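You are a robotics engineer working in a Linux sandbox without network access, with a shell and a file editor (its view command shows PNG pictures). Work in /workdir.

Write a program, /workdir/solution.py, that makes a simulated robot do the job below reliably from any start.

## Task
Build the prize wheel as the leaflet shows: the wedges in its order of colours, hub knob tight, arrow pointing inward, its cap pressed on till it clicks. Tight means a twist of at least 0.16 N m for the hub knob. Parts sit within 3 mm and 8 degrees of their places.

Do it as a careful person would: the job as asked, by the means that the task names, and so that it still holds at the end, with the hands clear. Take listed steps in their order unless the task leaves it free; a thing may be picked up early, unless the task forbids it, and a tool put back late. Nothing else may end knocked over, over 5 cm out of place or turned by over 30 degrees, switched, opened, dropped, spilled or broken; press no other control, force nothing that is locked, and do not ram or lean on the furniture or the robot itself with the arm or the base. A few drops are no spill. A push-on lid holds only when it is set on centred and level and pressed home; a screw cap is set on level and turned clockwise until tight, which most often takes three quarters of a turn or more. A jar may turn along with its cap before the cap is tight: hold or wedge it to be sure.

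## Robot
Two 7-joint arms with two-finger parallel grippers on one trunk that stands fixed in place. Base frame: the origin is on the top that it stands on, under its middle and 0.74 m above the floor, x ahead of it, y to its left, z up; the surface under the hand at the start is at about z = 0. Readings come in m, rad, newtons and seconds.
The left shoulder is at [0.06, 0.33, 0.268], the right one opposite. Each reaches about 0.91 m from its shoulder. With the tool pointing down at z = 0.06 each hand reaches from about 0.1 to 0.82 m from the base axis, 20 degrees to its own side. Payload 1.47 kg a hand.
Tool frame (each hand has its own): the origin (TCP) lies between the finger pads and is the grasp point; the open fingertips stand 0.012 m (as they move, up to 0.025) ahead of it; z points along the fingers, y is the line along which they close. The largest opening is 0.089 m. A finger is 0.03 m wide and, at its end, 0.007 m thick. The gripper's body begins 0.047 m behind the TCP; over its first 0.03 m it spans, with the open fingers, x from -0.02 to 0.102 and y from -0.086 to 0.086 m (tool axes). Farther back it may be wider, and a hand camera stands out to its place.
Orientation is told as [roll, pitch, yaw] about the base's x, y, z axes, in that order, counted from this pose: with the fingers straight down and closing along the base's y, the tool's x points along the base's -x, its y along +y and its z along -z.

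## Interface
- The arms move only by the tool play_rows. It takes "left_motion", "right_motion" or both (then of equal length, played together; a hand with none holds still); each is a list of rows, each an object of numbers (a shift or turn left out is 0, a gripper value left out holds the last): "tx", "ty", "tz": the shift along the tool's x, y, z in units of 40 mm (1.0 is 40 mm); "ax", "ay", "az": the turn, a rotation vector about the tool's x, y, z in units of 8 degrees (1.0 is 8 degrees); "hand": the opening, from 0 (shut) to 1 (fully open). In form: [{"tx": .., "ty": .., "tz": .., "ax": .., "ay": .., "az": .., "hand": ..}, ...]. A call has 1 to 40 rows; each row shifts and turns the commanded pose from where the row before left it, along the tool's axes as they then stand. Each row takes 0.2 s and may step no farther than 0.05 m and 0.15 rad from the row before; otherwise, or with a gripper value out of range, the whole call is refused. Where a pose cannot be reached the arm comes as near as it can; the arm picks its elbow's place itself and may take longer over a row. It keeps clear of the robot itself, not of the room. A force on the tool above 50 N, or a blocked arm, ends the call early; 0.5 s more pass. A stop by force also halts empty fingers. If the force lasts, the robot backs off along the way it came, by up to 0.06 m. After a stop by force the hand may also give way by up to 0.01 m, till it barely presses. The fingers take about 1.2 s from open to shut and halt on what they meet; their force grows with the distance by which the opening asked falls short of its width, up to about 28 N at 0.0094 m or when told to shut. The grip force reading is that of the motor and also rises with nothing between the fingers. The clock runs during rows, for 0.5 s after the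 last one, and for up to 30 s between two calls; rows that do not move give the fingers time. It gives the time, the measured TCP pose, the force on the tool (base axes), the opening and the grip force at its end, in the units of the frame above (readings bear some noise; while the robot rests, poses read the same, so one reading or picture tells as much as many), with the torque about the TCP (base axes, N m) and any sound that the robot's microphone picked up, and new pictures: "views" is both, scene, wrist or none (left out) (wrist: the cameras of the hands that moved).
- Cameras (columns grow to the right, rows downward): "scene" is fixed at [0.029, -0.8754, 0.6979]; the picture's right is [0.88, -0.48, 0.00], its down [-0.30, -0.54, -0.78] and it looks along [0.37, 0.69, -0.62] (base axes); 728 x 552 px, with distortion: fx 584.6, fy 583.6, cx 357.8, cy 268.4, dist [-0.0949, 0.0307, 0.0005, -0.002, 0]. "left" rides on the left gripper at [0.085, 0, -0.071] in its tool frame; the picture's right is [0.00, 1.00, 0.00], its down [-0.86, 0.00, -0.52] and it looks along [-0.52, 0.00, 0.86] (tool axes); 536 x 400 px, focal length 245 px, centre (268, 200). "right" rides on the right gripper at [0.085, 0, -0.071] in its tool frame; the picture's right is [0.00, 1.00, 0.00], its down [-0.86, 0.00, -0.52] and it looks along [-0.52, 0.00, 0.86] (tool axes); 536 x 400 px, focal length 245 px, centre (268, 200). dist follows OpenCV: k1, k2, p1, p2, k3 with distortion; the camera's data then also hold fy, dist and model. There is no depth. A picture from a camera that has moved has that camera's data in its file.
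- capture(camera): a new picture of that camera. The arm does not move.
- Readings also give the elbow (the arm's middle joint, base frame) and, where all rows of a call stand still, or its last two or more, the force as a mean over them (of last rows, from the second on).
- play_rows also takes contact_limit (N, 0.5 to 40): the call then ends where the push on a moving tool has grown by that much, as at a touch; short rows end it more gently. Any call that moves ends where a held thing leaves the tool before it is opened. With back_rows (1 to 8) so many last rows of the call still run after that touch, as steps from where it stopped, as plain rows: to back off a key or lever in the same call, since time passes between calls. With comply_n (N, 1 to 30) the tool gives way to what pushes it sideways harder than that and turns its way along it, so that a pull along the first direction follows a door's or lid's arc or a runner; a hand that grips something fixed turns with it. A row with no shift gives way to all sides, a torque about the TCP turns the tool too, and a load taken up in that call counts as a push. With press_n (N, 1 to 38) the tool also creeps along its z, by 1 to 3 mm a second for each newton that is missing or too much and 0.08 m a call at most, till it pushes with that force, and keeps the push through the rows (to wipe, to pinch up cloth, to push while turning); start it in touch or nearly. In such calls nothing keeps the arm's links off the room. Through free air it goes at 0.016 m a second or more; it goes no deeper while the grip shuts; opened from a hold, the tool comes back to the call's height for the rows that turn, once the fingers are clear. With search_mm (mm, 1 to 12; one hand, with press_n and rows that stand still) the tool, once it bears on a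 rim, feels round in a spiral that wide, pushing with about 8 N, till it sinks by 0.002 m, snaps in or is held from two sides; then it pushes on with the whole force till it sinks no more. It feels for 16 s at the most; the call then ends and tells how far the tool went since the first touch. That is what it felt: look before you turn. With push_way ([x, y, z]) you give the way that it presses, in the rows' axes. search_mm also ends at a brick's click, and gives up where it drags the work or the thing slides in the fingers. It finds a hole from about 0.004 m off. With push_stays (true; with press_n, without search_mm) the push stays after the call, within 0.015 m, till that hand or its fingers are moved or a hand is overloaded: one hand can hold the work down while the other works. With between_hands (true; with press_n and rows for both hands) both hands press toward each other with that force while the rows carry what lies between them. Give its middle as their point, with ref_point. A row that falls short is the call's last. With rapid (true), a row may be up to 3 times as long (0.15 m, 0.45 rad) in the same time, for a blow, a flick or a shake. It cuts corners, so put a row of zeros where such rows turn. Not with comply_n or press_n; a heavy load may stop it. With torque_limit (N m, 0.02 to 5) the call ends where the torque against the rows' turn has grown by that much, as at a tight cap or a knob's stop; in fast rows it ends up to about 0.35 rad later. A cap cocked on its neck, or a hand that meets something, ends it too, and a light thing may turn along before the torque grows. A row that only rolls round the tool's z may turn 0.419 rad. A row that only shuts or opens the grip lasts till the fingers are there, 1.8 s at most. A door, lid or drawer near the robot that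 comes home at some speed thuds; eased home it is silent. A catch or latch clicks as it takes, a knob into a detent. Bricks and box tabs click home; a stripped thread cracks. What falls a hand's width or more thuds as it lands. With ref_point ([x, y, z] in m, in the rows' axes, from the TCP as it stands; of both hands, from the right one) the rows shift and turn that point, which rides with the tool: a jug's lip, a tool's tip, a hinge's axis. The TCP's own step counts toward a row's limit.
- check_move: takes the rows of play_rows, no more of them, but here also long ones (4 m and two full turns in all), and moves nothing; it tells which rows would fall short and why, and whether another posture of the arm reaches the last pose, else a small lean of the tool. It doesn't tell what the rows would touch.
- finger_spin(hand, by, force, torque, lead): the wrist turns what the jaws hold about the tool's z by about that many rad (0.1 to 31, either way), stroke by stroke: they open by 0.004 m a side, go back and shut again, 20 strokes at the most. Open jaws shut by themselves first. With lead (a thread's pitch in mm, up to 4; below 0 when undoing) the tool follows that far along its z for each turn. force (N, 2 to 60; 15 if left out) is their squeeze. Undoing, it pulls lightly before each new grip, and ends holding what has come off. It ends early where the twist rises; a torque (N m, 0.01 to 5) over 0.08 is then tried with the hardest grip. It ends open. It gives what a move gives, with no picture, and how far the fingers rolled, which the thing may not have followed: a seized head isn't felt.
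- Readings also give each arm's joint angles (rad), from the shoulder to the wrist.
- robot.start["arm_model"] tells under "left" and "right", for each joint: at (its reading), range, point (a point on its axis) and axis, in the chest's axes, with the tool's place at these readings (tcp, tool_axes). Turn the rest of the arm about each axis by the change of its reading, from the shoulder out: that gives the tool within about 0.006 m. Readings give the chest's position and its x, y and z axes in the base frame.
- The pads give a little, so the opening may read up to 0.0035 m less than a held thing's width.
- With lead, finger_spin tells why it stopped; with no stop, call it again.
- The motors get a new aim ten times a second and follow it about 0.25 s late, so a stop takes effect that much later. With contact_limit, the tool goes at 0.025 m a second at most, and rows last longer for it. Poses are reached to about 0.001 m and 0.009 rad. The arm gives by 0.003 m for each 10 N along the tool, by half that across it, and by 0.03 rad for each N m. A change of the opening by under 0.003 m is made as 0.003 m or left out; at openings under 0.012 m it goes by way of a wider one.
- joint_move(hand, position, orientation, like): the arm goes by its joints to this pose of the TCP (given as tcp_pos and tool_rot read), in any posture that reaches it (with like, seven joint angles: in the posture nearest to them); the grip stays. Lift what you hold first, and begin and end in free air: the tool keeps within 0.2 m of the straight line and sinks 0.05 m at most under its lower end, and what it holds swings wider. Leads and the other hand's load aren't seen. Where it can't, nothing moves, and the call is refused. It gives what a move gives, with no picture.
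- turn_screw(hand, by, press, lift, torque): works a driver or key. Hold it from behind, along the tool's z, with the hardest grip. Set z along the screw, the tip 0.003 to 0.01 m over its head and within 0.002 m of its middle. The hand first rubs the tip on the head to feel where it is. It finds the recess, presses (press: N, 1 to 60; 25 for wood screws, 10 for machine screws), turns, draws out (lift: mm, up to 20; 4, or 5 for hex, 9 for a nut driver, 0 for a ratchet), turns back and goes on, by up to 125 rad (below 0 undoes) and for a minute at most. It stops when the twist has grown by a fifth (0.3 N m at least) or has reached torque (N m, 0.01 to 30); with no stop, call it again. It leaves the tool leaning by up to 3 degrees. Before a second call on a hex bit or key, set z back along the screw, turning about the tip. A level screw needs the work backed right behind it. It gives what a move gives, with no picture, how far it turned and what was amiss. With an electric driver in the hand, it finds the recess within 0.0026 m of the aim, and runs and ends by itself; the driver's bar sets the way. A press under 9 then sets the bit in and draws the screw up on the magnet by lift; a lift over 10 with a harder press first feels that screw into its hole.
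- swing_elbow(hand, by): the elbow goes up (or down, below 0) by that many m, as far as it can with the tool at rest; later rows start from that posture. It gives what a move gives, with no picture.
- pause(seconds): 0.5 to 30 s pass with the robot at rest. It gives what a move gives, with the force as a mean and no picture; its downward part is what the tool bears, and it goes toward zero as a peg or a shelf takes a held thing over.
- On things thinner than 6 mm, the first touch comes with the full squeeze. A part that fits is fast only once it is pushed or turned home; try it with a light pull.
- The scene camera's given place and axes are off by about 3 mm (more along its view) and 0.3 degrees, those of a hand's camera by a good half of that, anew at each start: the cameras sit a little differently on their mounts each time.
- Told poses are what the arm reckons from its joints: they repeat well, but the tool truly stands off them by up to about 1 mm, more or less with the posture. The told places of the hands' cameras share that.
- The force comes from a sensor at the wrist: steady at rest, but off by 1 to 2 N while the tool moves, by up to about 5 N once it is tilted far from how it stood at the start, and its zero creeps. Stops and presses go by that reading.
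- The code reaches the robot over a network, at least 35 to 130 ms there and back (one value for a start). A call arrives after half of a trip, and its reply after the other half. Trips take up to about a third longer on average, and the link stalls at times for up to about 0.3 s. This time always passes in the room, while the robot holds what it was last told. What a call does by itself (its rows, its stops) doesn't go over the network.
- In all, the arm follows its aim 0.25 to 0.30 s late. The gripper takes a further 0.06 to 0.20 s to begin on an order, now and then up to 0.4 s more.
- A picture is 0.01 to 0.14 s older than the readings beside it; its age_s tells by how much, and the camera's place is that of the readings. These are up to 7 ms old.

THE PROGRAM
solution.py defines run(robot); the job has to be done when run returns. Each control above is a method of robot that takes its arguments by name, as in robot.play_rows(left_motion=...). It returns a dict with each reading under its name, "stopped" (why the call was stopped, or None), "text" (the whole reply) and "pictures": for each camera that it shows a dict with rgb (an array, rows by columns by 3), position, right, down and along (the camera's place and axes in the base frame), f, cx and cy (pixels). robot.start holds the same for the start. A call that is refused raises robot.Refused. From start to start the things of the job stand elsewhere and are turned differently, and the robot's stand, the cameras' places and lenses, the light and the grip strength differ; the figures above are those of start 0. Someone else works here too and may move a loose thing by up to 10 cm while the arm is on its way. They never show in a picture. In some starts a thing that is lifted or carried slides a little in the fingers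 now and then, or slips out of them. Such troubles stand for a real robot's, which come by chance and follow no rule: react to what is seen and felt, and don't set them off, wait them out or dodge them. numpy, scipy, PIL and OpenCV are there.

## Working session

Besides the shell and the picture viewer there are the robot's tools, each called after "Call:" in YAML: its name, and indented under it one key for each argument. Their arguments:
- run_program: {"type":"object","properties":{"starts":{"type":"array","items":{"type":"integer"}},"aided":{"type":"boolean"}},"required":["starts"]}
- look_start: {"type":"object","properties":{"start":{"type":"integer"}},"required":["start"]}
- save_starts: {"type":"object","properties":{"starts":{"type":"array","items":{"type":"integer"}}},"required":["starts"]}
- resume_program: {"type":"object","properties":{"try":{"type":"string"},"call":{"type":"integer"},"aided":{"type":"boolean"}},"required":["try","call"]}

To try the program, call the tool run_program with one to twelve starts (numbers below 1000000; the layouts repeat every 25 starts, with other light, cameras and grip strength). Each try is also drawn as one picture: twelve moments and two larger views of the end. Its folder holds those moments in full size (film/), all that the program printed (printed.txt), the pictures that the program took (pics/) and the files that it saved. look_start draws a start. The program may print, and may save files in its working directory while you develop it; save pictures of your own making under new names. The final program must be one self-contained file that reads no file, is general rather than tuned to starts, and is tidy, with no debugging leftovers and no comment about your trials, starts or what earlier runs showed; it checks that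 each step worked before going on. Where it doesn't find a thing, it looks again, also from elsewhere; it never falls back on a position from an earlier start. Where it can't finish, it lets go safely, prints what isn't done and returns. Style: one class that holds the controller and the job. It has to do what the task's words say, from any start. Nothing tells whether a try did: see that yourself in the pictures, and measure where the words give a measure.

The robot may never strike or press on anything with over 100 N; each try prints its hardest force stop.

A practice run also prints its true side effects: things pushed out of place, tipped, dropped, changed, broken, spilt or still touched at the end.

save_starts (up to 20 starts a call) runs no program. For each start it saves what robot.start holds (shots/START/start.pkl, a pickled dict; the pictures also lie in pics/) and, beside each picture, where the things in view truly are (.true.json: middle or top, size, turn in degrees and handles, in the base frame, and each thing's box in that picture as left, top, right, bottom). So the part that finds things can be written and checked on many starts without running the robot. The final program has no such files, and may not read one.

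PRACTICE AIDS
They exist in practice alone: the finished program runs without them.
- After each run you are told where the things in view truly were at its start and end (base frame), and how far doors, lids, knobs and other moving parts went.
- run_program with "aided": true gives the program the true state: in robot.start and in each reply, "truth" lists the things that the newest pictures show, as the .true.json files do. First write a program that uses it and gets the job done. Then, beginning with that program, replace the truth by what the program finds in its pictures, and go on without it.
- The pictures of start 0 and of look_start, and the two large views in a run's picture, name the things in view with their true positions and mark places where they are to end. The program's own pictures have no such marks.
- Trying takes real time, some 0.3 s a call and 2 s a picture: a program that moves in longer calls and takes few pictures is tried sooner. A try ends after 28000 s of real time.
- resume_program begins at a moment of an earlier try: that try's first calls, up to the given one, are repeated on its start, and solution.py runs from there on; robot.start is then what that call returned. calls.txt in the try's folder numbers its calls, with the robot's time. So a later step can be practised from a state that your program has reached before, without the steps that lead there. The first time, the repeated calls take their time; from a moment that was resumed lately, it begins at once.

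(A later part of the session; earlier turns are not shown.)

```bash
cd /workdir; cat src/head.py src/parts.py src/survey.py
```

```text
"""Builds the prize wheel with two arms, guided by the cameras on the hands."""
import heapq
from itertools import chain, product

import cv2
import numpy as np
from numpy.linalg import inv, norm
from scipy.spatial.transform import Rotation

X, Y, Z = np.eye(3)
HANDS = ("left", "right")
DOWN = np.diag([-1.0, 1.0, -1.0])
LENS = np.array([[0, -0.85588, -0.51718, 0.085], [1, 0, 0, 0], [0, -0.51718, 0.85588, -0.071], [0, 0, 0, 1]])
WIDEST = 0.0888
CARRY_HEIGHT = 0.095
JOINT_ROOM = np.array([0.4, 0.4, 0.4, 0.16, 0.4, 0.4, 0.4])
FAINT_EDGE = 2.0
FIXED = 1e-4
FAIR, SURE = 0.4, 0.62
LEANS = (-0.4, 1.15)
STOPOVER = 2.0
KNOB_TORQUE = 0.24
HARDEST_PUSH = 44
OPPONENT_COLOURS = np.array([[0.33, 0.9, -0.45], [0.34, -0.9, -0.45], [0.33, 0, 0.9]], np.float32)
OFF_TABLE = 0.075
TABLE_TINT = np.array([-0.12, -0.08])

# Colours as ranges of hue (degrees), saturation and log brightness against the table.
COLOURS = {
    "blue": ((86, 140), (0.15, 9), (-9, 9)),
    "purple": ((45, 88), (0.18, 9), (-9, 9)),
    "red": ((-30, 20), (0.25, 9), (-9, 9)),
    "orange": ((-72, -32), (0.38, 9), (-9, 9)),
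    "wood": ((-85, -35), (0.13, 0.6), (-9, 9)),
    "yellow": ((-100, -66), (0.25, 9), (-9, 9)),
    "brass": ((-105, -50), (0.12, 9), (-9, 9)),
    "teal": ((150, 195), (0.18, 9), (-9, 9)),
    "white": ((0, 360), (0, 0.09), (-0.6, 9)),
    "steel": ((0, 360), (0, 0.25), (-9, 9)),
    "black": ((0, 360), (0, 0.2), (-9, -0.3)),
    "print": ((0, 360), (0.2, 9), (-9, 9)),
}


def washer(outer, inner, low, high):
    return [prism(circle(outer), low, high, holes=[circle(inner, count=24)])]


def base_model():
    socket = prism(square(0.025, SOCKET[:2, 3], np.pi / 4), BASE_TOP, SOCKET_TOP, 0.0017, foot=False,
                   holes=[square(0.0168, SOCKET[:2, 3], np.pi / 4)])
    return [prism(square(0.24), 0, BASE_TOP, 0.007), socket,
            prism(circle(0.006, count=24), 0.03, 0.0715, foot=False),
            prism(circle(0.004, count=24), 0.0715, STUD_TOP, foot=False)]


def disc_model():
    ribs = [line(spoke @ [0.022, side * 0.00125, 0.0113], spoke @ [0.097, side * 0.00125, 0.0113],
                 spoke @ Y * side, Z, 0.006)
            for spoke in turn(Z, (np.arange(8) + 0.5) * np.pi / 4) for side in (1, -1)]
    return [prism(circle(0.1078, count=96), 0, 0.012, 0.01, holes=[circle(0.1026, count=96)]),
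            (np.vstack(ribs), np.zeros((0, 3))),
            prism(circle(0.017), 0.01, 0.03, foot=False, holes=[circle(0.0062, count=24)])]


def wedge_model():
    """A wedge, with its origin under the peg and its x pointing away from the wheel's middle."""
    arc = np.linspace(-1, 1, 13) * (np.pi / 8 - np.arcsin(0.0022 / 0.101))
    outline = np.vstack([[0.0205, -0.0061], np.c_[np.cos(arc), np.sin(arc)] * 0.1009, [0.0205, 0.0061]])
    return [prism(outline - [PEG_RADIUS, 0], 0.0008, 0.0076, 0.0023),
            prism(circle(0.006, count=24), 0.008, 0.0241, foot=False)]


def arrow_model():
    """The arrow, with its origin under the hole and its x toward the tip."""
    half = np.array([[-0.01, -0.01], [0.0095, -0.01], [0.05, -0.001]])
    return [prism(np.vstack([half, half[::-1] * [1, -1]]), 0, 0.01, 0.0017, holes=[square(0.0096)])]


def finger_model():
    """Edges of the fully open fingers in the tool's frame."""
    tip, edges = fingertip(WIDEST), []
    for ends in ([[0.011, 0, -0.00135], [-0.011, 0, -0.00135]], [[-0.0146, 0, -0.004], [-0.0146, 0, -0.03]],
                 [[0.0135, 0.002, 0], [0.0135, 0.0055, 0]], [[0.015, 0.00734, -0.002], [0.015, 0.00734, -0.012]],
                 [[0.015, 0.00826, -0.017], [0.015, 0.00826, -0.035]]):
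        edges += [line(*(np.add(ends, [0, WIDEST / 2, tip]) * [1, side, 1]), Z, -Z, 0.0008) for side in (1, -1)]
    return [(np.vstack(edges), np.zeros((0, 3)))]


def grasps(kind, lean, endwise=False):
    """Poses of the tool, in a part's frame, that grip it with this lean; the arrow may be taken by its ends."""
    width, height, period = GRIPS[kind]
    width, origin = (ENDS[kind][0], frame([ENDS[kind][1][0], 0, 0], np.pi / 2)) if endwise else (width, np.eye(4))
    offset = 0.007 * np.clip(lean / 0.2, -1, 1)
    grasp = (frame([0, 0, height + (0.015 - abs(offset)) * np.sin(abs(lean))], axes=DOWN @ turn(Y, lean))
             @ frame([offset, 0, -fingertip(width)]))
    return np.array([origin @ frame(yaw=yaw) @ grasp for yaw in np.arange(0, 6.28, period or np.pi / 8)])


def pinches(kind):
    """Yield a part's width and the poses of the tool, in its frame, that grip it so from whatever side."""
    width, height, period = GRIPS[kind]
    ways = [(width, [0, 0, height + 0.004], np.arange(0, 6.28, period or np.pi / 8))]
    if kind in ENDS:
        ways.append((*ENDS[kind], (np.pi / 2, -np.pi / 2)))
    for width, point, yaws in ways:
        yield width, np.array([frame(point, yaw) @ frame(axes=DOWN @ turn(Y, lean)) @ frame([aside, 0, depth - fingertip(width)])
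                               for yaw, lean, aside, depth in product(yaws, np.arange(32) * np.pi / 16, (0, -0.007, 0.007), (0.005, 0.001))])


def excess_lean(poses):
    """By how much these tool poses lean farther, about their closing line, than the hand can at the table."""
    lean = np.arctan2(poses[..., 2, 0], -poses[..., 2, 2])
    lean = wrap(lean - np.mean(LEANS)) + np.mean(LEANS)
    return lean - np.clip(lean, *LEANS)


def resting(kind, grasp, opening):
    """The pose in which a grasp lays a part on the table: as nearly upright as the hand can lean."""
    T = frame(axes=turn(grasp[:3, 1], -excess_lean(grasp)))
    balls = carried((T @ grasp)[None], hand_balls(opening, apply(inv(grasp), corners_of(SHAPES[kind][0]))))[0]
    return raised(T, -(balls[:, 2] - balls[:, 3]).min())


def stands(T):
    """Whether a part at this pose stands on the table the right way up."""
    return abs(T[2, 3]) < 0.003 and T[2, 2] > 0.99


def span(kind, grasp):
    """A part's width between the fingers in a grasp."""
    return (ENDS if kind == "arrow" and abs(grasp[0, 1]) > 0.7 else GRIPS)[kind][0]


def lean_cost(poses):
    """How much these tool poses are disliked for not standing upright."""
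    lean = np.arccos(np.clip(-poses[:, 2, 2], -1, 1))
    return 8 * lean ** 2 + 2 * lean


def leaflet_points(spots):
    """Points on the leaning leaflet, from metres to the left of its middle and shares of its height."""
    left, share = np.moveaxis(np.asarray(spots, float), -1, 0)
    return np.stack([0.15 * share, left, 0.003 + 0.262 * share], -1)


def leaflet_model():
    corners = leaflet_points([(0.21, 0), (-0.21, 0), (-0.21, 1), (0.21, 1)])
    edges = [line(a, b, Z, -Z, 0.009) for a, b in zip(corners, np.roll(corners, -1, axis=0))]
    return [(np.vstack(edges), np.vstack([corners, corners * [1.3, 1, 0]]))]


BASE_TOP, SOCKET_TOP, STUD_TOP, PEG_RADIUS = 0.018, 0.04, 0.083, 0.0878
SOCKET = frame([0.1, 0.1, 0], -0.75 * np.pi)
WEDGES = ("red", "purple", "yellow", "teal")
POINTER = ("post", "arrow", "cap")
REVERSIBLE = ("bearing", "ring", "spacer", "arrow")

# For each kind of part: its model, its colour, and the turn after which it looks the same.
SHAPES = {
    "base": (base_model(), "blue", np.pi / 2),
    "bearing": (washer(0.0189, 0.007, 0.0007, 0.0116), "steel", 0),
    "disc": (disc_model(), "wood", np.pi / 4),
    **{colour: (wedge_model(), colour, 2 * np.pi) for colour in WEDGES},
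    "ring": (washer(0.029, 0.0175, 0.0015, 0.0108), "white", 0),
    "spacer": (washer(0.021, 0.0064, 0.001, 0.0095), "brass", 0),
    "knob": ([prism(circle(0.012), 0, 0.0135, bores=[circle(0.0048, count=24)]), prism(circle(0.0175), 0.0135, 0.0237)],
             "black", 0),
    "post": ([prism(square(0.016), 0, 0.0515, 0.0017), prism(square(0.008), 0.0515, 0.073, 0.0013, foot=False)],
             "wood", np.pi / 2),
    "arrow": (arrow_model(), "orange", 2 * np.pi),
    "cap": ([prism(square(0.02), 0.0004, 0.015, 0.0013, crisp=False, bores=[square(0.0098)])], "white", np.pi / 2),
}

# For each kind of part: its width between the fingers, how high the fingertips stand, and the turn between grips.
GRIPS = {
    "bearing": (0.038, 0.0025, 0), "disc": (0.034, 0.0145, 0), **dict.fromkeys(WEDGES, (0.012, 0.011, 0)),
    "ring": (0.058, 0.0022, 0), "spacer": (0.042, 0.0022, 0), "knob": (0.035, 0.012, 0),
    "post": (0.016, 0.032, np.pi / 2), "arrow": (0.02, 0.0022, np.pi), "cap": (0.02, 0.004, np.pi / 2),
}

# For the kinds that can also be gripped by their ends: their length and their middle.
ENDS = {"arrow": (0.06, (0.02, 0, 0.005)), **dict.fromkeys(WEDGES, (0.0804, (-0.027, 0, 0.004)))}

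# For each kind of part: the part that it goes on, and the heights above the table of its seat,
# of the mouth where the fit gets close, and of what it has to clear on the way there.
SEATS = {
    "bearing": ("base", 0.02, 0.0765, STUD_TOP), "disc": ("base", 0.032, 0.0715, STUD_TOP),
    **dict.fromkeys(WEDGES, ("disc", 0.038, 0.0435, 0.046)), "ring": ("disc", 0.046, 0.062, STUD_TOP),
    "spacer": ("disc", 0.062, 0.0715, STUD_TOP), "knob": ("disc", 0.0735, STUD_TOP, STUD_TOP),
    "post": ("base", 0.02, SOCKET_TOP, SOCKET_TOP), "arrow": ("post", 0.0715, 0.093, 0.093),
    "cap": ("post", 0.0815, 0.093, 0.093),
}

# For each kind that the fingertips may push home: the opening for that, and the height of the face pushed.
PUSHES = {"bearing": (0.026, 0.012), "disc": (0.022, 0.03), "ring": (0.042, 0.012), "spacer": (0.024, 0.01),
          "post": (0.0, 0.073), "arrow": (0.013, 0.01), "cap": (0.0, 0.016)}

# Shifts (along the fingers' width, along their closing line) that are tried when a part will not go in.
PROBES = np.array([(0, 0), (0, 0), (0.8, 0), (-0.8, 0), (0, 0.7), (0, -0.7), (1.6, 0), (-1.6, 0),
                   (0.9, 0.9), (-0.9, -0.9), (0.9, -0.9), (-0.9, 0.9), (2.4, 0), (-2.4, 0)]) / 1000
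LEAFLET, FINGERS = leaflet_model(), finger_model()
TABLE = np.array([[0, 0, 1.0, 0]])

# In the leaflet's frame: where the kit is laid out, and the wall and the room kept for the neighbours' things.
WORK_AREA = np.array([[-0.62, -0.61], [0.19, 0.66]])
SURROUNDINGS = [box((0.21, -3, -1), (2, 3, 3)), box((-0.7, -3, -1), (0.21, -0.68, 0.11)),
                box((-0.02, -3, -1), (0.21, -0.75, 0.28)), box((-0.02, 0.72, -1), (0.21, 3, 0.28))]


    # Finding things

    def find_room(self):
        """Find the base, and the leaflet behind it, which also tells where the wall is."""
        views = [self.view(hand) for hand in HANDS]
        self.first_view = views[0]
        for spin in (0.7, -1.4, 0.7, None):
            fit, base = max([cover("base", blob, view) for view in views for blob in blobs(colour_mask(view, "blue"))]
                            + [(0, None)], key=lambda item: item[0])
            if fit > 0.75:
                self.leaflet, sure = find_leaflet(views, base[:3, 3])
                if sure > 0.35:
                    return views
            for hand in HANDS if spin else ():
                self.move(hand, self.tool(hand) @ frame(yaw=spin * np.sign(self.joints(hand)[6] * self.arms[hand]["sign"][6]) * -1))
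                views.append(self.look(hand))
        raise RuntimeError("the base and its leaflet are not to be seen")

    def screens(self, hand, view):
        """The parts of a picture that are taken up by the robot, the leaflet and what a hand holds."""
        mask = np.zeros_like(view["hidden"])
        things = [pillar(self.arms[side]["shoulder"], radius, 0, top)
                  for side in HANDS for radius, top in ((0.068, 0.015), (0.05, 0.3))]
        things += [pillar((0, 0), 0.05, 0, 0.1), pillar((0, 0), 0.08, 0.08, 0.1), apply(self.leaflet, LEAFLET[0][1])]
        things += [ball[:3] + ball[3] * np.vstack([np.eye(3), -np.eye(3), box([-0.58] * 3, [0.58] * 3)])
                   for ball in self.body(other(hand), self.joints(other(hand)))[0]]
        things += [apply(self.tool(side) @ held["pose"], corners_of(SHAPES[held["kind"]][0]))
                   for side, held in self.held.items() if held]
        for corners in things:
            ahead = apply(inv(view["pose"]), corners)[:, 2] > 0.02
            if ahead.any():
                paint(mask, view, corners[ahead])
        return mask

    def survey(self, cells, height):
        """Yield views from above, each showing as many of these places as can be, till all have been seen."""
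        (x0, y0), (x1, y1) = WORK_AREA
        poses = np.array([self.leaflet @ frame([x, y, height], yaw) @ frame(axes=DOWN)
                          for x in np.arange(x0, x1, 0.13) for y in np.arange(y0 + 0.05, y1, 0.13)
                          for yaw in np.arange(8) * np.pi / 4])
        stations = []
        for hand in HANDS:
            reach = norm(poses[:, :2, 3] - self.arms[hand]["shoulder"][:2], axis=1)
            within = poses[(reach > 0.25) & (reach < 0.66)]
            for T, q, cost in zip(within, *self.postures(hand, within, WIDEST, count=36)):
                if cost < 2:
                    stations.append((hand, q, cost, in_sight({**self.first_view, "pose": T @ LENS}, cells, 1.55 * (height + 0.07))))
        need = np.ones(len(cells))
        while stations:
            gains = [shown @ need / (6 + cost + np.abs(q - self.joints(hand)).max()) for hand, q, cost, shown in stations]
            hand, q, _, shown = stations.pop(int(np.argmax(gains)))
            if shown @ need < 0.9:
                return
            if self.travel(hand, q):
                seen = self.look(hand)
                seen["hidden"] |= self.screens(hand, seen)
                need[shown] *= 0.5
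                need[in_sight(seen, cells, 1.6 * (height + 0.07))] = 0
                yield seen

    def circle_round(self, spot):
        """Yield close views of a place from up to three sides."""
        poses = np.array([frame(spot, yaw) @ frame(axes=DOWN @ turn(Y, lean)) @ frame([0.03, 0, -0.1])
                          for yaw in np.arange(12) * np.pi / 6 for lean in (0, 0.4, 0.8)])
        stations = [(hand, q, cost + dislike, (T @ LENS)[:3, 3]) for hand in HANDS
                    for T, dislike, q, cost in zip(poses, lean_cost(poses) / 4, *self.postures(hand, poses, WIDEST, count=48))
                    if np.isfinite(cost)]
        taken = []
        while stations and len(taken) < 3:
            costs = [cost + 0.2 * np.abs(q - self.joints(hand)).max()
                     + sum(40 * max(0.15 - norm(eye - before), 0) + 2 * (hand != used) for used, before in taken)
                     for hand, q, cost, eye in stations]
            hand, q, _, eye = stations.pop(int(np.argmin(costs)))
            if self.travel(hand, q):
                taken.append((hand, eye))
                seen = self.look(hand)
                yield without(seen, self.screens(hand, seen))

    def work_cells(self):
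        """Places on the table where a part may lie."""
        (x0, y0), (x1, y1) = WORK_AREA
        grid = np.mgrid[x0 + 0.04:x1:0.05, y0 + 0.03:y1:0.05, 0:1].reshape(3, -1).T
        cells = apply(self.leaflet, grid[(grid[:, 0] < -0.02) | (np.abs(grid[:, 1]) > 0.23)])
        return np.array([cell for cell in cells if cell[0] > 0.02 and self.on_table(cell)])

    def on_table(self, point):
        """Whether a place lies where the kit is laid out, and not at the robot's own feet."""
        local = apply(inv(self.leaflet), point)[:2]
        feet = np.array([[0, 0]] + [self.arms[hand]["shoulder"][:2] for hand in HANDS])
        return (local > WORK_AREA[0]).all() and (local < WORK_AREA[1]).all() and norm(feet - point[:2], axis=1).min() > 0.08
```

```bash
cd /workdir; cat src/see.py; cat dev_job.py dev_x4.py tmp/d.py
```

```text
def tints(rgb):
    """Log red and log blue against green, and log brightness."""
    logs = np.log(cv2.GaussianBlur(rgb.astype(np.float32), (0, 0), 0.8) + 6)
    return np.dstack([logs[..., 0] - logs[..., 1], logs[..., 2] - logs[..., 1], logs.mean(2)])


def table_tint(rgb):
    """The green table's tint in a picture, which tells the camera's colour cast."""
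    values = tints(rgb)[::4, ::4].reshape(-1, 3)
    values, tint = values[values[:, 2] > 3.8], np.array([-0.11, -0.13])
    for width in (0.16, 0.12, 0.08, 0.06, 0.05, 0.04):
        weight = np.exp(-np.sum((values[:, :2] - tint) ** 2, 1) / (2 * width ** 2))
        tint = weight @ values[:, :2] / weight.sum()
    return tint


def prepare(picture, cast):
    """A picture's lens, its colours without the camera's cast, and its colour slopes."""
    values = tints(picture["rgb"])
    chroma = values[..., :2] - cast.astype(np.float32)
    off_table = norm(chroma - TABLE_TINT, axis=2)
    table = values[..., 2][off_table < 0.05]
    opponents = cv2.GaussianBlur(picture["rgb"].astype(np.float32), (0, 0), 0.6) @ OPPONENT_COLOURS
    return {"rgb": picture["rgb"], "dist": np.array(picture.get("dist", [0] * 5), float),
            "focal": np.array([picture["f"], picture.get("fy", picture["f"])]),
            "centre": np.array([picture["cx"], picture["cy"]]) - 0.5,
            "hue": np.degrees(np.arctan2(chroma[..., 1], chroma[..., 0])), "saturation": norm(chroma, axis=2),
            "off table": off_table, "light": values[..., 2] - (np.median(table) if len(table) > 500 else 4.8),
            "du": cv2.Sobel(opponents, -1, 1, 0, scale=1 / 8), "dv": cv2.Sobel(opponents, -1, 0, 1, scale=1 / 8),
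            "hidden": np.zeros(off_table.shape, np.uint8)}


def hide_fingers(view, opening):
    outline = ((0, 0), (0.008, 0), (0, 0.055), (0.012, 0.035), (0.02, 0.055))
    for side in (1, -1):
        paint(view["hidden"], view, apply(view["tool"], [[x, side * (opening / 2 + y), fingertip(opening) - z]
                                                         for x in (-0.016, 0.016) for y, z in outline]))
    view["hidden"][int(view["centre"][1] + 0.49 * view["focal"][1]):] = 1


def colour_mask(view, colour):
    (first, last), (palest, fullest), (darkest, lightest) = COLOURS[colour]
    mask = (((view["hue"] - first) % 360 <= last - first) & (palest <= view["saturation"])
            & (view["saturation"] < fullest) & (darkest < view["light"]) & (view["light"] < lightest))
    if colour == "brass":
        mask |= (view["light"] > 0.35) & (view["saturation"] < palest)
    return (mask & (view["off table"] > OFF_TABLE) & (view["hidden"] == 0)).astype(np.uint8)


def corners_of(model):
    return np.vstack([corners for _, corners in model])


def placed(model, T):
    """A model moved to a pose, to be fitted as one with others."""
    return [(np.c_[apply(T, edges[:, :3]), (edges[:, 3:].reshape(-1, 3) @ T[:3, :3].T).reshape(-1, 9)],
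             apply(T, corners)) for edges, corners in model]


def silhouette(model, T, view):
    mask = np.zeros_like(view["hidden"])
    for _, corners in model:
        if len(corners):
            paint(mask, view, apply(T, corners))
    return mask & (1 - view["hidden"])


def without(view, mask):
    return {**view, "hidden": view["hidden"] | mask}


def grown(mask, by):
    """A mask grown by some pixels, or shrunk by them."""
    return (cv2.dilate if by > 0 else cv2.erode)(mask, np.ones((2 * abs(by) + 1,) * 2, np.uint8))


def middle(mask):
    moments = cv2.moments(mask, True)
    return np.array([moments["m10"], moments["m01"]]) / max(moments["m00"], 1)


def blobs(mask):
    """The filled outlines of the patches in a mask, as masks of their own."""
    mask = cv2.morphologyEx(mask.astype(np.uint8), cv2.MORPH_OPEN, np.ones((3, 3), np.uint8))
    return [cv2.fillPoly(np.zeros_like(mask), [outline], 1)
            for outline in cv2.findContours(mask, cv2.RETR_CCOMP, cv2.CHAIN_APPROX_SIMPLE)[0]
            if cv2.contourArea(outline, True) < -25]


def overlap(a, b):
    return cv2.countNonZero(a & b) / max(cv2.countNonZero(a | b), 1)


def cover(kind, blob, view):
    """The pose of a part on the table whose silhouette covers a patch best, and how well."""
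    model, _, period = SHAPES[kind]
    corners = corners_of(model)
    height = model[0][1][:, 2].max() / 2
    aim = unproject(view, middle(blob), height)[0]
    best = (0.0, None)
    if np.isnan(aim).any():
        return best
    for yaw in np.linspace(0, period, int(period / 0.2) + 1, endpoint=False):
        T = frame([*aim[:2], 0], yaw) @ frame([*-corners[:, :2].mean(0), 0])
        for _ in range(4 if kind in ("base", "disc") else 2):
            shape = silhouette(model, T, view)
            if not 0.25 < cv2.countNonZero(shape) / cv2.countNonZero(blob) < 4:
                break
            T = frame(np.nan_to_num(aim - unproject(view, middle(shape), height)[0])) @ T
        else:
            best = max(best, (overlap(silhouette(model, T, view), blob), T), key=lambda item: item[0])
        if best[1] is None and yaw > 0.3:
            break
    return best


def in_sight(view, points, distance):
    """Which of these points a view shows from nearby, with some free room round them."""
    around = points[:, None] + np.c_[circle(0.025, count=4), np.zeros(4)]
    return ((sample(1 - view["hidden"], project(view, around)) > 0).all(1)
            & (norm(points - view["pose"][:3, 3], axis=1) < distance))


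def shown_share(model, T, view):
    """How much of a part the view would show."""
    corners = apply(T, corners_of(model))
    return sample(1 - view["hidden"], project(view, corners)).mean()


def recognise(kind, T, view):
    """The pose near T at which a view shows a part, and the support for it: nil without the part's colour."""
    model, colour, period = SHAPES[kind]
    outline = model[:1] if kind == "base" else model
    turns = np.linspace(-0.4, 0.4, 31) if kind == "disc" else np.linspace(-0.2, 0.2, 7) if period else [0.0]
    T = search(outline, T, [view], 0.007, turns)
    T, support = refine(outline, T, [view], [0.004, 0.004, 0.0004, FIXED, FIXED, 0.1 if period else FIXED], (3, 2, 2))
    shape = silhouette(model, T, view)
    tinted = cv2.countNonZero(shape & colour_mask(view, colour)) / max(cv2.countNonZero(shape), 1)
    shown = shown_share(outline, T, view) > (0.45 if kind in ("base", "disc") else 0.8)
    return T, support * (shown and tinted > 0.2)


def held_pose(kind, before, view):
    """Where a view shows a part that was at a pose in the fingers, and may since have slid down or tipped."""
    model, _, period = SHAPES[kind]
    spin, sway = 0.03 if period else FIXED, 0.05 if kind in WEDGES else 0.003
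    T, support = refine(model, before, [view], [0.001, 0.001, 0.0003, 0.003, 0.003, spin], (4, 3, 2, 2))
    pivot = frame(apply(before, [0, 0, GRIPS[kind][1] + 0.004]))
    poses = [pivot @ frame(axes=turn(view["tool"][:3, 1], tilt)) @ inv(pivot) @ before @ frame(yaw=yaw)
             for tilt in np.linspace(-0.48, 0.48, 17) for yaw in np.linspace(-0.2, 0.2, 9)] if kind in WEDGES else [before]
    slid = best_match(model, poses, np.outer(np.linspace(-0.012, 0.004, 33), Z), [view])
    slid, more = refine(model, slid, [view], [0.0004, 0.0004, 0.003, sway, sway, spin], (3, 2, 2))
    differs = norm((slid - T)[:3, 3]) > 0.0015 or slid[:3, 2] @ before[:3, 2] < np.cos(0.08)
    print("      fits", np.round([support, more], 2), vec(inv(before) @ T), vec(inv(before) @ slid))  #D
    # A slide down looks much like a shift toward the camera, and is the likelier of the two.
    handicap = -0.3 if norm((T - before)[:2, 3]) > 0.0011 else 0.15 if (slid - before)[2, 3] > 0.002 else 0.0
    return (slid, more) if differs and more > support + handicap else (T, support)


def attitudes(kind):
    """Rotations that cover all the ways in which a part may lie."""
    k = np.arange(110 if kind in REVERSIBLE else 200)
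    heading, tilt = turn(Z, 2.4 * k), turn(Y, np.arccos(1 - k / 100))
    return np.vstack([heading @ tilt @ heading.transpose(0, 2, 1) @ turn(Z, spin)
                      for spin in np.arange(0, SHAPES[kind][2] or 0.1, np.pi / 12)])


def any_pose(kind, views, choices, near):
    """The pose of a part that lies in whatever way and is one of the patches in each view, and its support."""
    model, axes, ways = SHAPES[kind][0], attitudes(kind), circle(1, count=16)
    corners = corners_of(model)
    extents = [[(np.argwhere(patch)[:, ::-1] @ ways.T).max(0) for patch in patches] for patches in choices]
    extents = np.array([np.hstack(choice) for choice in product(*extents)])
    origins = -axes @ corners.mean(0)
    for _ in range(2):
        points = near + origins[:, None] + corners @ axes.transpose(0, 2, 1)
        misfit = extents - np.hstack([(project(view, points) @ ways.T).max(1) for view in views])[:, None]
        slopes = np.vstack([ways @ (project(view, near + 1e-3 * np.eye(3)) - project(view, near)).T / 1e-3
                            for view in views])
        shifts = misfit @ np.linalg.pinv(slopes).T
        errors = np.abs(misfit - shifts @ slopes.T).mean(2)
        middles = near + shifts[np.arange(len(axes)), errors.argmin(1)]
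        best = np.argsort(errors.min(1))[:200]
        near = middles[best[0]]
    fits, grid = [], np.mgrid[-3:4, -3:4, -3:4].reshape(3, -1).T * 0.0015
    for k in best:
        T = best_match(model, [frame(middles[k] + origins[k], axes=axes[k])], grid, views)
        T, support = refine(model, T, views, [0.005] * 3 + [0.2, 0.2, 0.2 if SHAPES[kind][2] else FIXED], (5, 4, 3, 2, 2))
        fits.append((np.sqrt(sum(len(visible_edges(model, T, view)) for view in views)) * (support - 0.3), T, support))
    print("      any", *[f"{f[0]:.1f}/{f[2]:.2f}/{np.degrees(np.arccos(f[1][2, 2])):.0f}" for f in sorted(fits, key=lambda fit: -fit[0])[:40:4]])  #D
    return max(fits, key=lambda fit: fit[0])[1:]


def patches_of(view, colour):
    """The patches in a view that may be a thing of this colour."""
    free, mask = view["hidden"] == 0, colour_mask(view, colour)
    patches = [blob for blob in blobs((view["off table"] > OFF_TABLE) & free)
               if cv2.countNonZero(blob & mask) > 0.3 * cv2.countNonZero(blob)]
    layers = [mask] + [(view["light"] < dark) & free for dark in (-0.5, -0.85, -1.2) if colour == "black"]
    for blob in [blob for layer in layers for blob in blobs(layer)]:
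        if all(overlap(blob, seen) < 0.8 for seen in patches):
            patches.append(blob)
    return patches


def sightings(view, kinds, wanted):
    """Yield kind, pose and score of what looks like these kinds of part, upright at places that are wanted."""
    for kind in kinds:
        model, colour, _ = SHAPES[kind]
        for blob in patches_of(view, colour):
            if wanted(unproject(view, middle(blob), 0)[0]):
                fit, T = cover(kind, blob, view)
                T, support = recognise(kind, T, view) if fit > 0.45 else (T, 0)
                if support:
                    yield kind, T, support * overlap(silhouette(model, T, view), blob) ** 0.5


def inside(part, another):
    """Whether the middle of one part lies within another's outline."""
    point = apply(inv(another["pose"]) @ part["pose"], SHAPES[part["kind"]][0][0][1].mean(0))
    outline = cv2.convexHull(SHAPES[another["kind"]][0][0][1][:, :2].astype(np.float32))
    return cv2.pointPolygonTest(outline, (float(point[0]), float(point[1])), True) > -0.008


import pickle,time,traceback
SHOWN=[];LOG=[]
def vec(T): return (np.r_[T[:3,3],Rotation.from_matrix(T[:3,:3]).as_rotvec()]*1e3).round(1)
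def words(r): return [l for l in r['text'].split('\n') if not l.startswith(('t:','left_','right_','chest','right joints','left joints','stopped in row'))]
def sounds(r): return [l for l in r['text'].split('\n') if 'heard' in l]
def show(v,model,T,text,px=300):
    e=visible_edges(model,T,v)
    if len(e)==0: return
    uv,n=edge_normals(v,T,e);c=(uv.min(0)+uv.max(0))/2;size=int(np.ptp(uv,axis=0).max()*1.15+40);sc=px/size
    M=np.array([[sc,0,px/2-c[0]*sc],[0,sc,px/2-c[1]*sc]])
    im=cv2.warpAffine((255*(v['rgb'][:,:,::-1]/255.)**.75).astype(np.uint8),M,(px,px),flags=cv2.INTER_CUBIC)
    o,s=trace(v,uv,n,2)
    for p,oo,ss in zip(uv,o,s):
        q=M@[*p,1];cv2.circle(im,(int(q[0]*16),int(q[1]*16)),10,(0,255,0) if abs(oo)<.9 and ss>FAINT_EDGE else (0,0,255),-1,cv2.LINE_AA,4)
    text=f'{len(SHOWN)} c{len(LOG)-1} {text}';cv2.putText(im,text,(2,14),0,.5,(0,0,0),3);cv2.putText(im,text,(2,14),0,.5,(255,255,255),1)
    SHOWN.append(cv2.imencode('.jpg',im,[1,92])[1])
def spy(robot):
    class R:
        start=robot.start;Refused=robot.Refused
        def __getattr__(s,name):
            def call(**k):
                try: r=getattr(robot,name)(**k)
                except robot.Refused as e:
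                    LOG.append((name,k,None));print('REFUSED',name,k.get('hand'),np.round(k.get('position',[0]),3),np.round(k.get('like',[0]),2),e);raise
                LOG.append((name,k,r))
                if r.get('stopped') and 'contact_limit' not in k: print('STOPPED',len(LOG)-1,name,r['stopped'][:200])
                return r
            return call
    return R()
STOPS=[]
def dev_stop(why):
    print('SETBACK',why,len(LOG));STOPS.append(why)
    if len(STOPS)>4 or 'lost' in why: raise KeyboardInterrupt(why)
def stamp(r): return (r['t'],r['left_tcp_pos'],r['right_tcp_pos'])
def dev_done(w):
    w.stamp=stamp(w.state);k={k:v for k,v in vars(w).items() if k not in ('robot','state','finger_views')}
    k['first_view']={a:b for a,b in w.first_view.items() if a in('dist','focal','centre','hidden','pose','tool')};pickle.dump(k,open(f'self{len(LOG)-1+OFFSET}.pkl','wb'))
LOOKS=[0]
def dev_lost(w,kind):
    LOOKS[0]+=1
    if LOOKS[0]>45: dev_stop('lost '+kind)
OFFSET=0
def resume(w):
    import glob
    global OFFSET
    a=stamp(ROBOT.start);best=(1e9,)
    for s in sorted(glob.glob('/workdir/runs/*/self*.pkl'))[::-1]:
        if int(s.split('/')[-2][:3])<18: continue
        k=pickle.load(open(s,'rb'));b=k['stamp'];d=abs(a[0]-b[0])*.0005+norm(np.r_[a[1],a[2]]-np.r_[b[1],b[2]])
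        if d<best[0]: best=(d,s,k)
    print('resumed',best[:2]);OFFSET=int(best[1].split('self')[-1][:-4]);vars(w).update(best[2]);w.robot=spy(ROBOT);w.state=ROBOT.start;w.finger_views={h:[0]*4 for h in HANDS}
    for k,v in dict(DEFAULTS).items(): vars(w).setdefault(k,v)
DEFAULTS={'astray':False}
def run(robot):
    global ROBOT
    ROBOT=robot
    import sys,io
    np.set_printoptions(precision=3,suppress=True,linewidth=200)
    LOG.append(('start',{},robot.start));fresh=robot.start['t']<1;w=PrizeWheel(spy(robot)) if fresh else PrizeWheel.__new__(PrizeWheel);fresh or resume(w);t0=time.time();out=sys.stdout;sys.stdout=open('out.txt','w')
    try: w.build()
    except BaseException: traceback.print_exc(file=sys.stdout)
    finally:
        sys.stdout.close();sys.stdout=out
        print('wall',round(time.time()-t0),'cpu',round(time.process_time()),'built',sum(p['built'] for p in w.parts),open('out.txt').read()[-90:] if sum(p['built'] for p in w.parts)<17 else '')
        pickle.dump(LOG,open('log.pkl','wb'));pickle.dump(SHOWN,open('shown.pkl','wb'))
old_seat=PrizeWheel.seat
def seat(w,hand):
    kind=w.held[hand]['kind']
    if DROPS.get(kind):
        off=DROPS[kind].pop(0)
        if off=='flip':
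            w.rise(hand,.02);w.move(hand,w.tool(hand)@frame(axes=turn(Y,.9)))
        elif off is not None:
            B=w.work('base')[0]['pose'];w.carry(hand,np.array([B@frame([*off,.05],k*np.pi/4) for k in range(8)]),0,.1)
        if w.holding(hand):
            print('FORCED DROP',kind,off,len(LOG));w.grip(hand,w.opening(hand)+.012);w.play(hand,[{}]*2);w.rise(hand,.03);w.grip(hand,0);w.holding(hand)
        return False
    return old_seat(w,hand)
PrizeWheel.seat=seat

old_settle=PrizeWheel.settle
def settle(w,hand,*a,**k):
    old_settle(w,hand,*a,**k)
    if w.held[hand] and sys._getframe(1).f_code.co_name=='insert' and HOVER.get(w.held[hand]['kind']):
        kind=w.held[hand]['kind'];off=HOVER[kind].pop(0);w.move(hand,frame(np.array(off)/1e3)@w.tool(hand))
        print('FORCED DROP at hover',kind,off,len(LOG));w.grip(hand,w.opening(hand)+.012);w.play(hand,[{}]*2);w.rise(hand,.06);w.grip(hand,0);w.holding(hand);raise Dropped
PrizeWheel.settle=settle
class Dropped(Exception): pass
old_insert=PrizeWheel.insert
def insert(w,*a):
    try: return old_insert(w,*a)
    except Dropped: return None
PrizeWheel.insert=insert
import sys
HOVER={};DROPS={}
DROPS={'bearing':[(.06,.03)],'disc':[None]};HOVER={'bearing':[(0,0,0)],'disc':[(0,0,0)],'red':[(0,0,3)],'purple':[(4,3,3)],'ring':[(0,0,0)],'spacer':[(0,0,0)],'knob':[(0,0,0)],'post':[(0,0,0)],'arrow':[(0,0,0)],'cap':[(0,0,0)]}
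```

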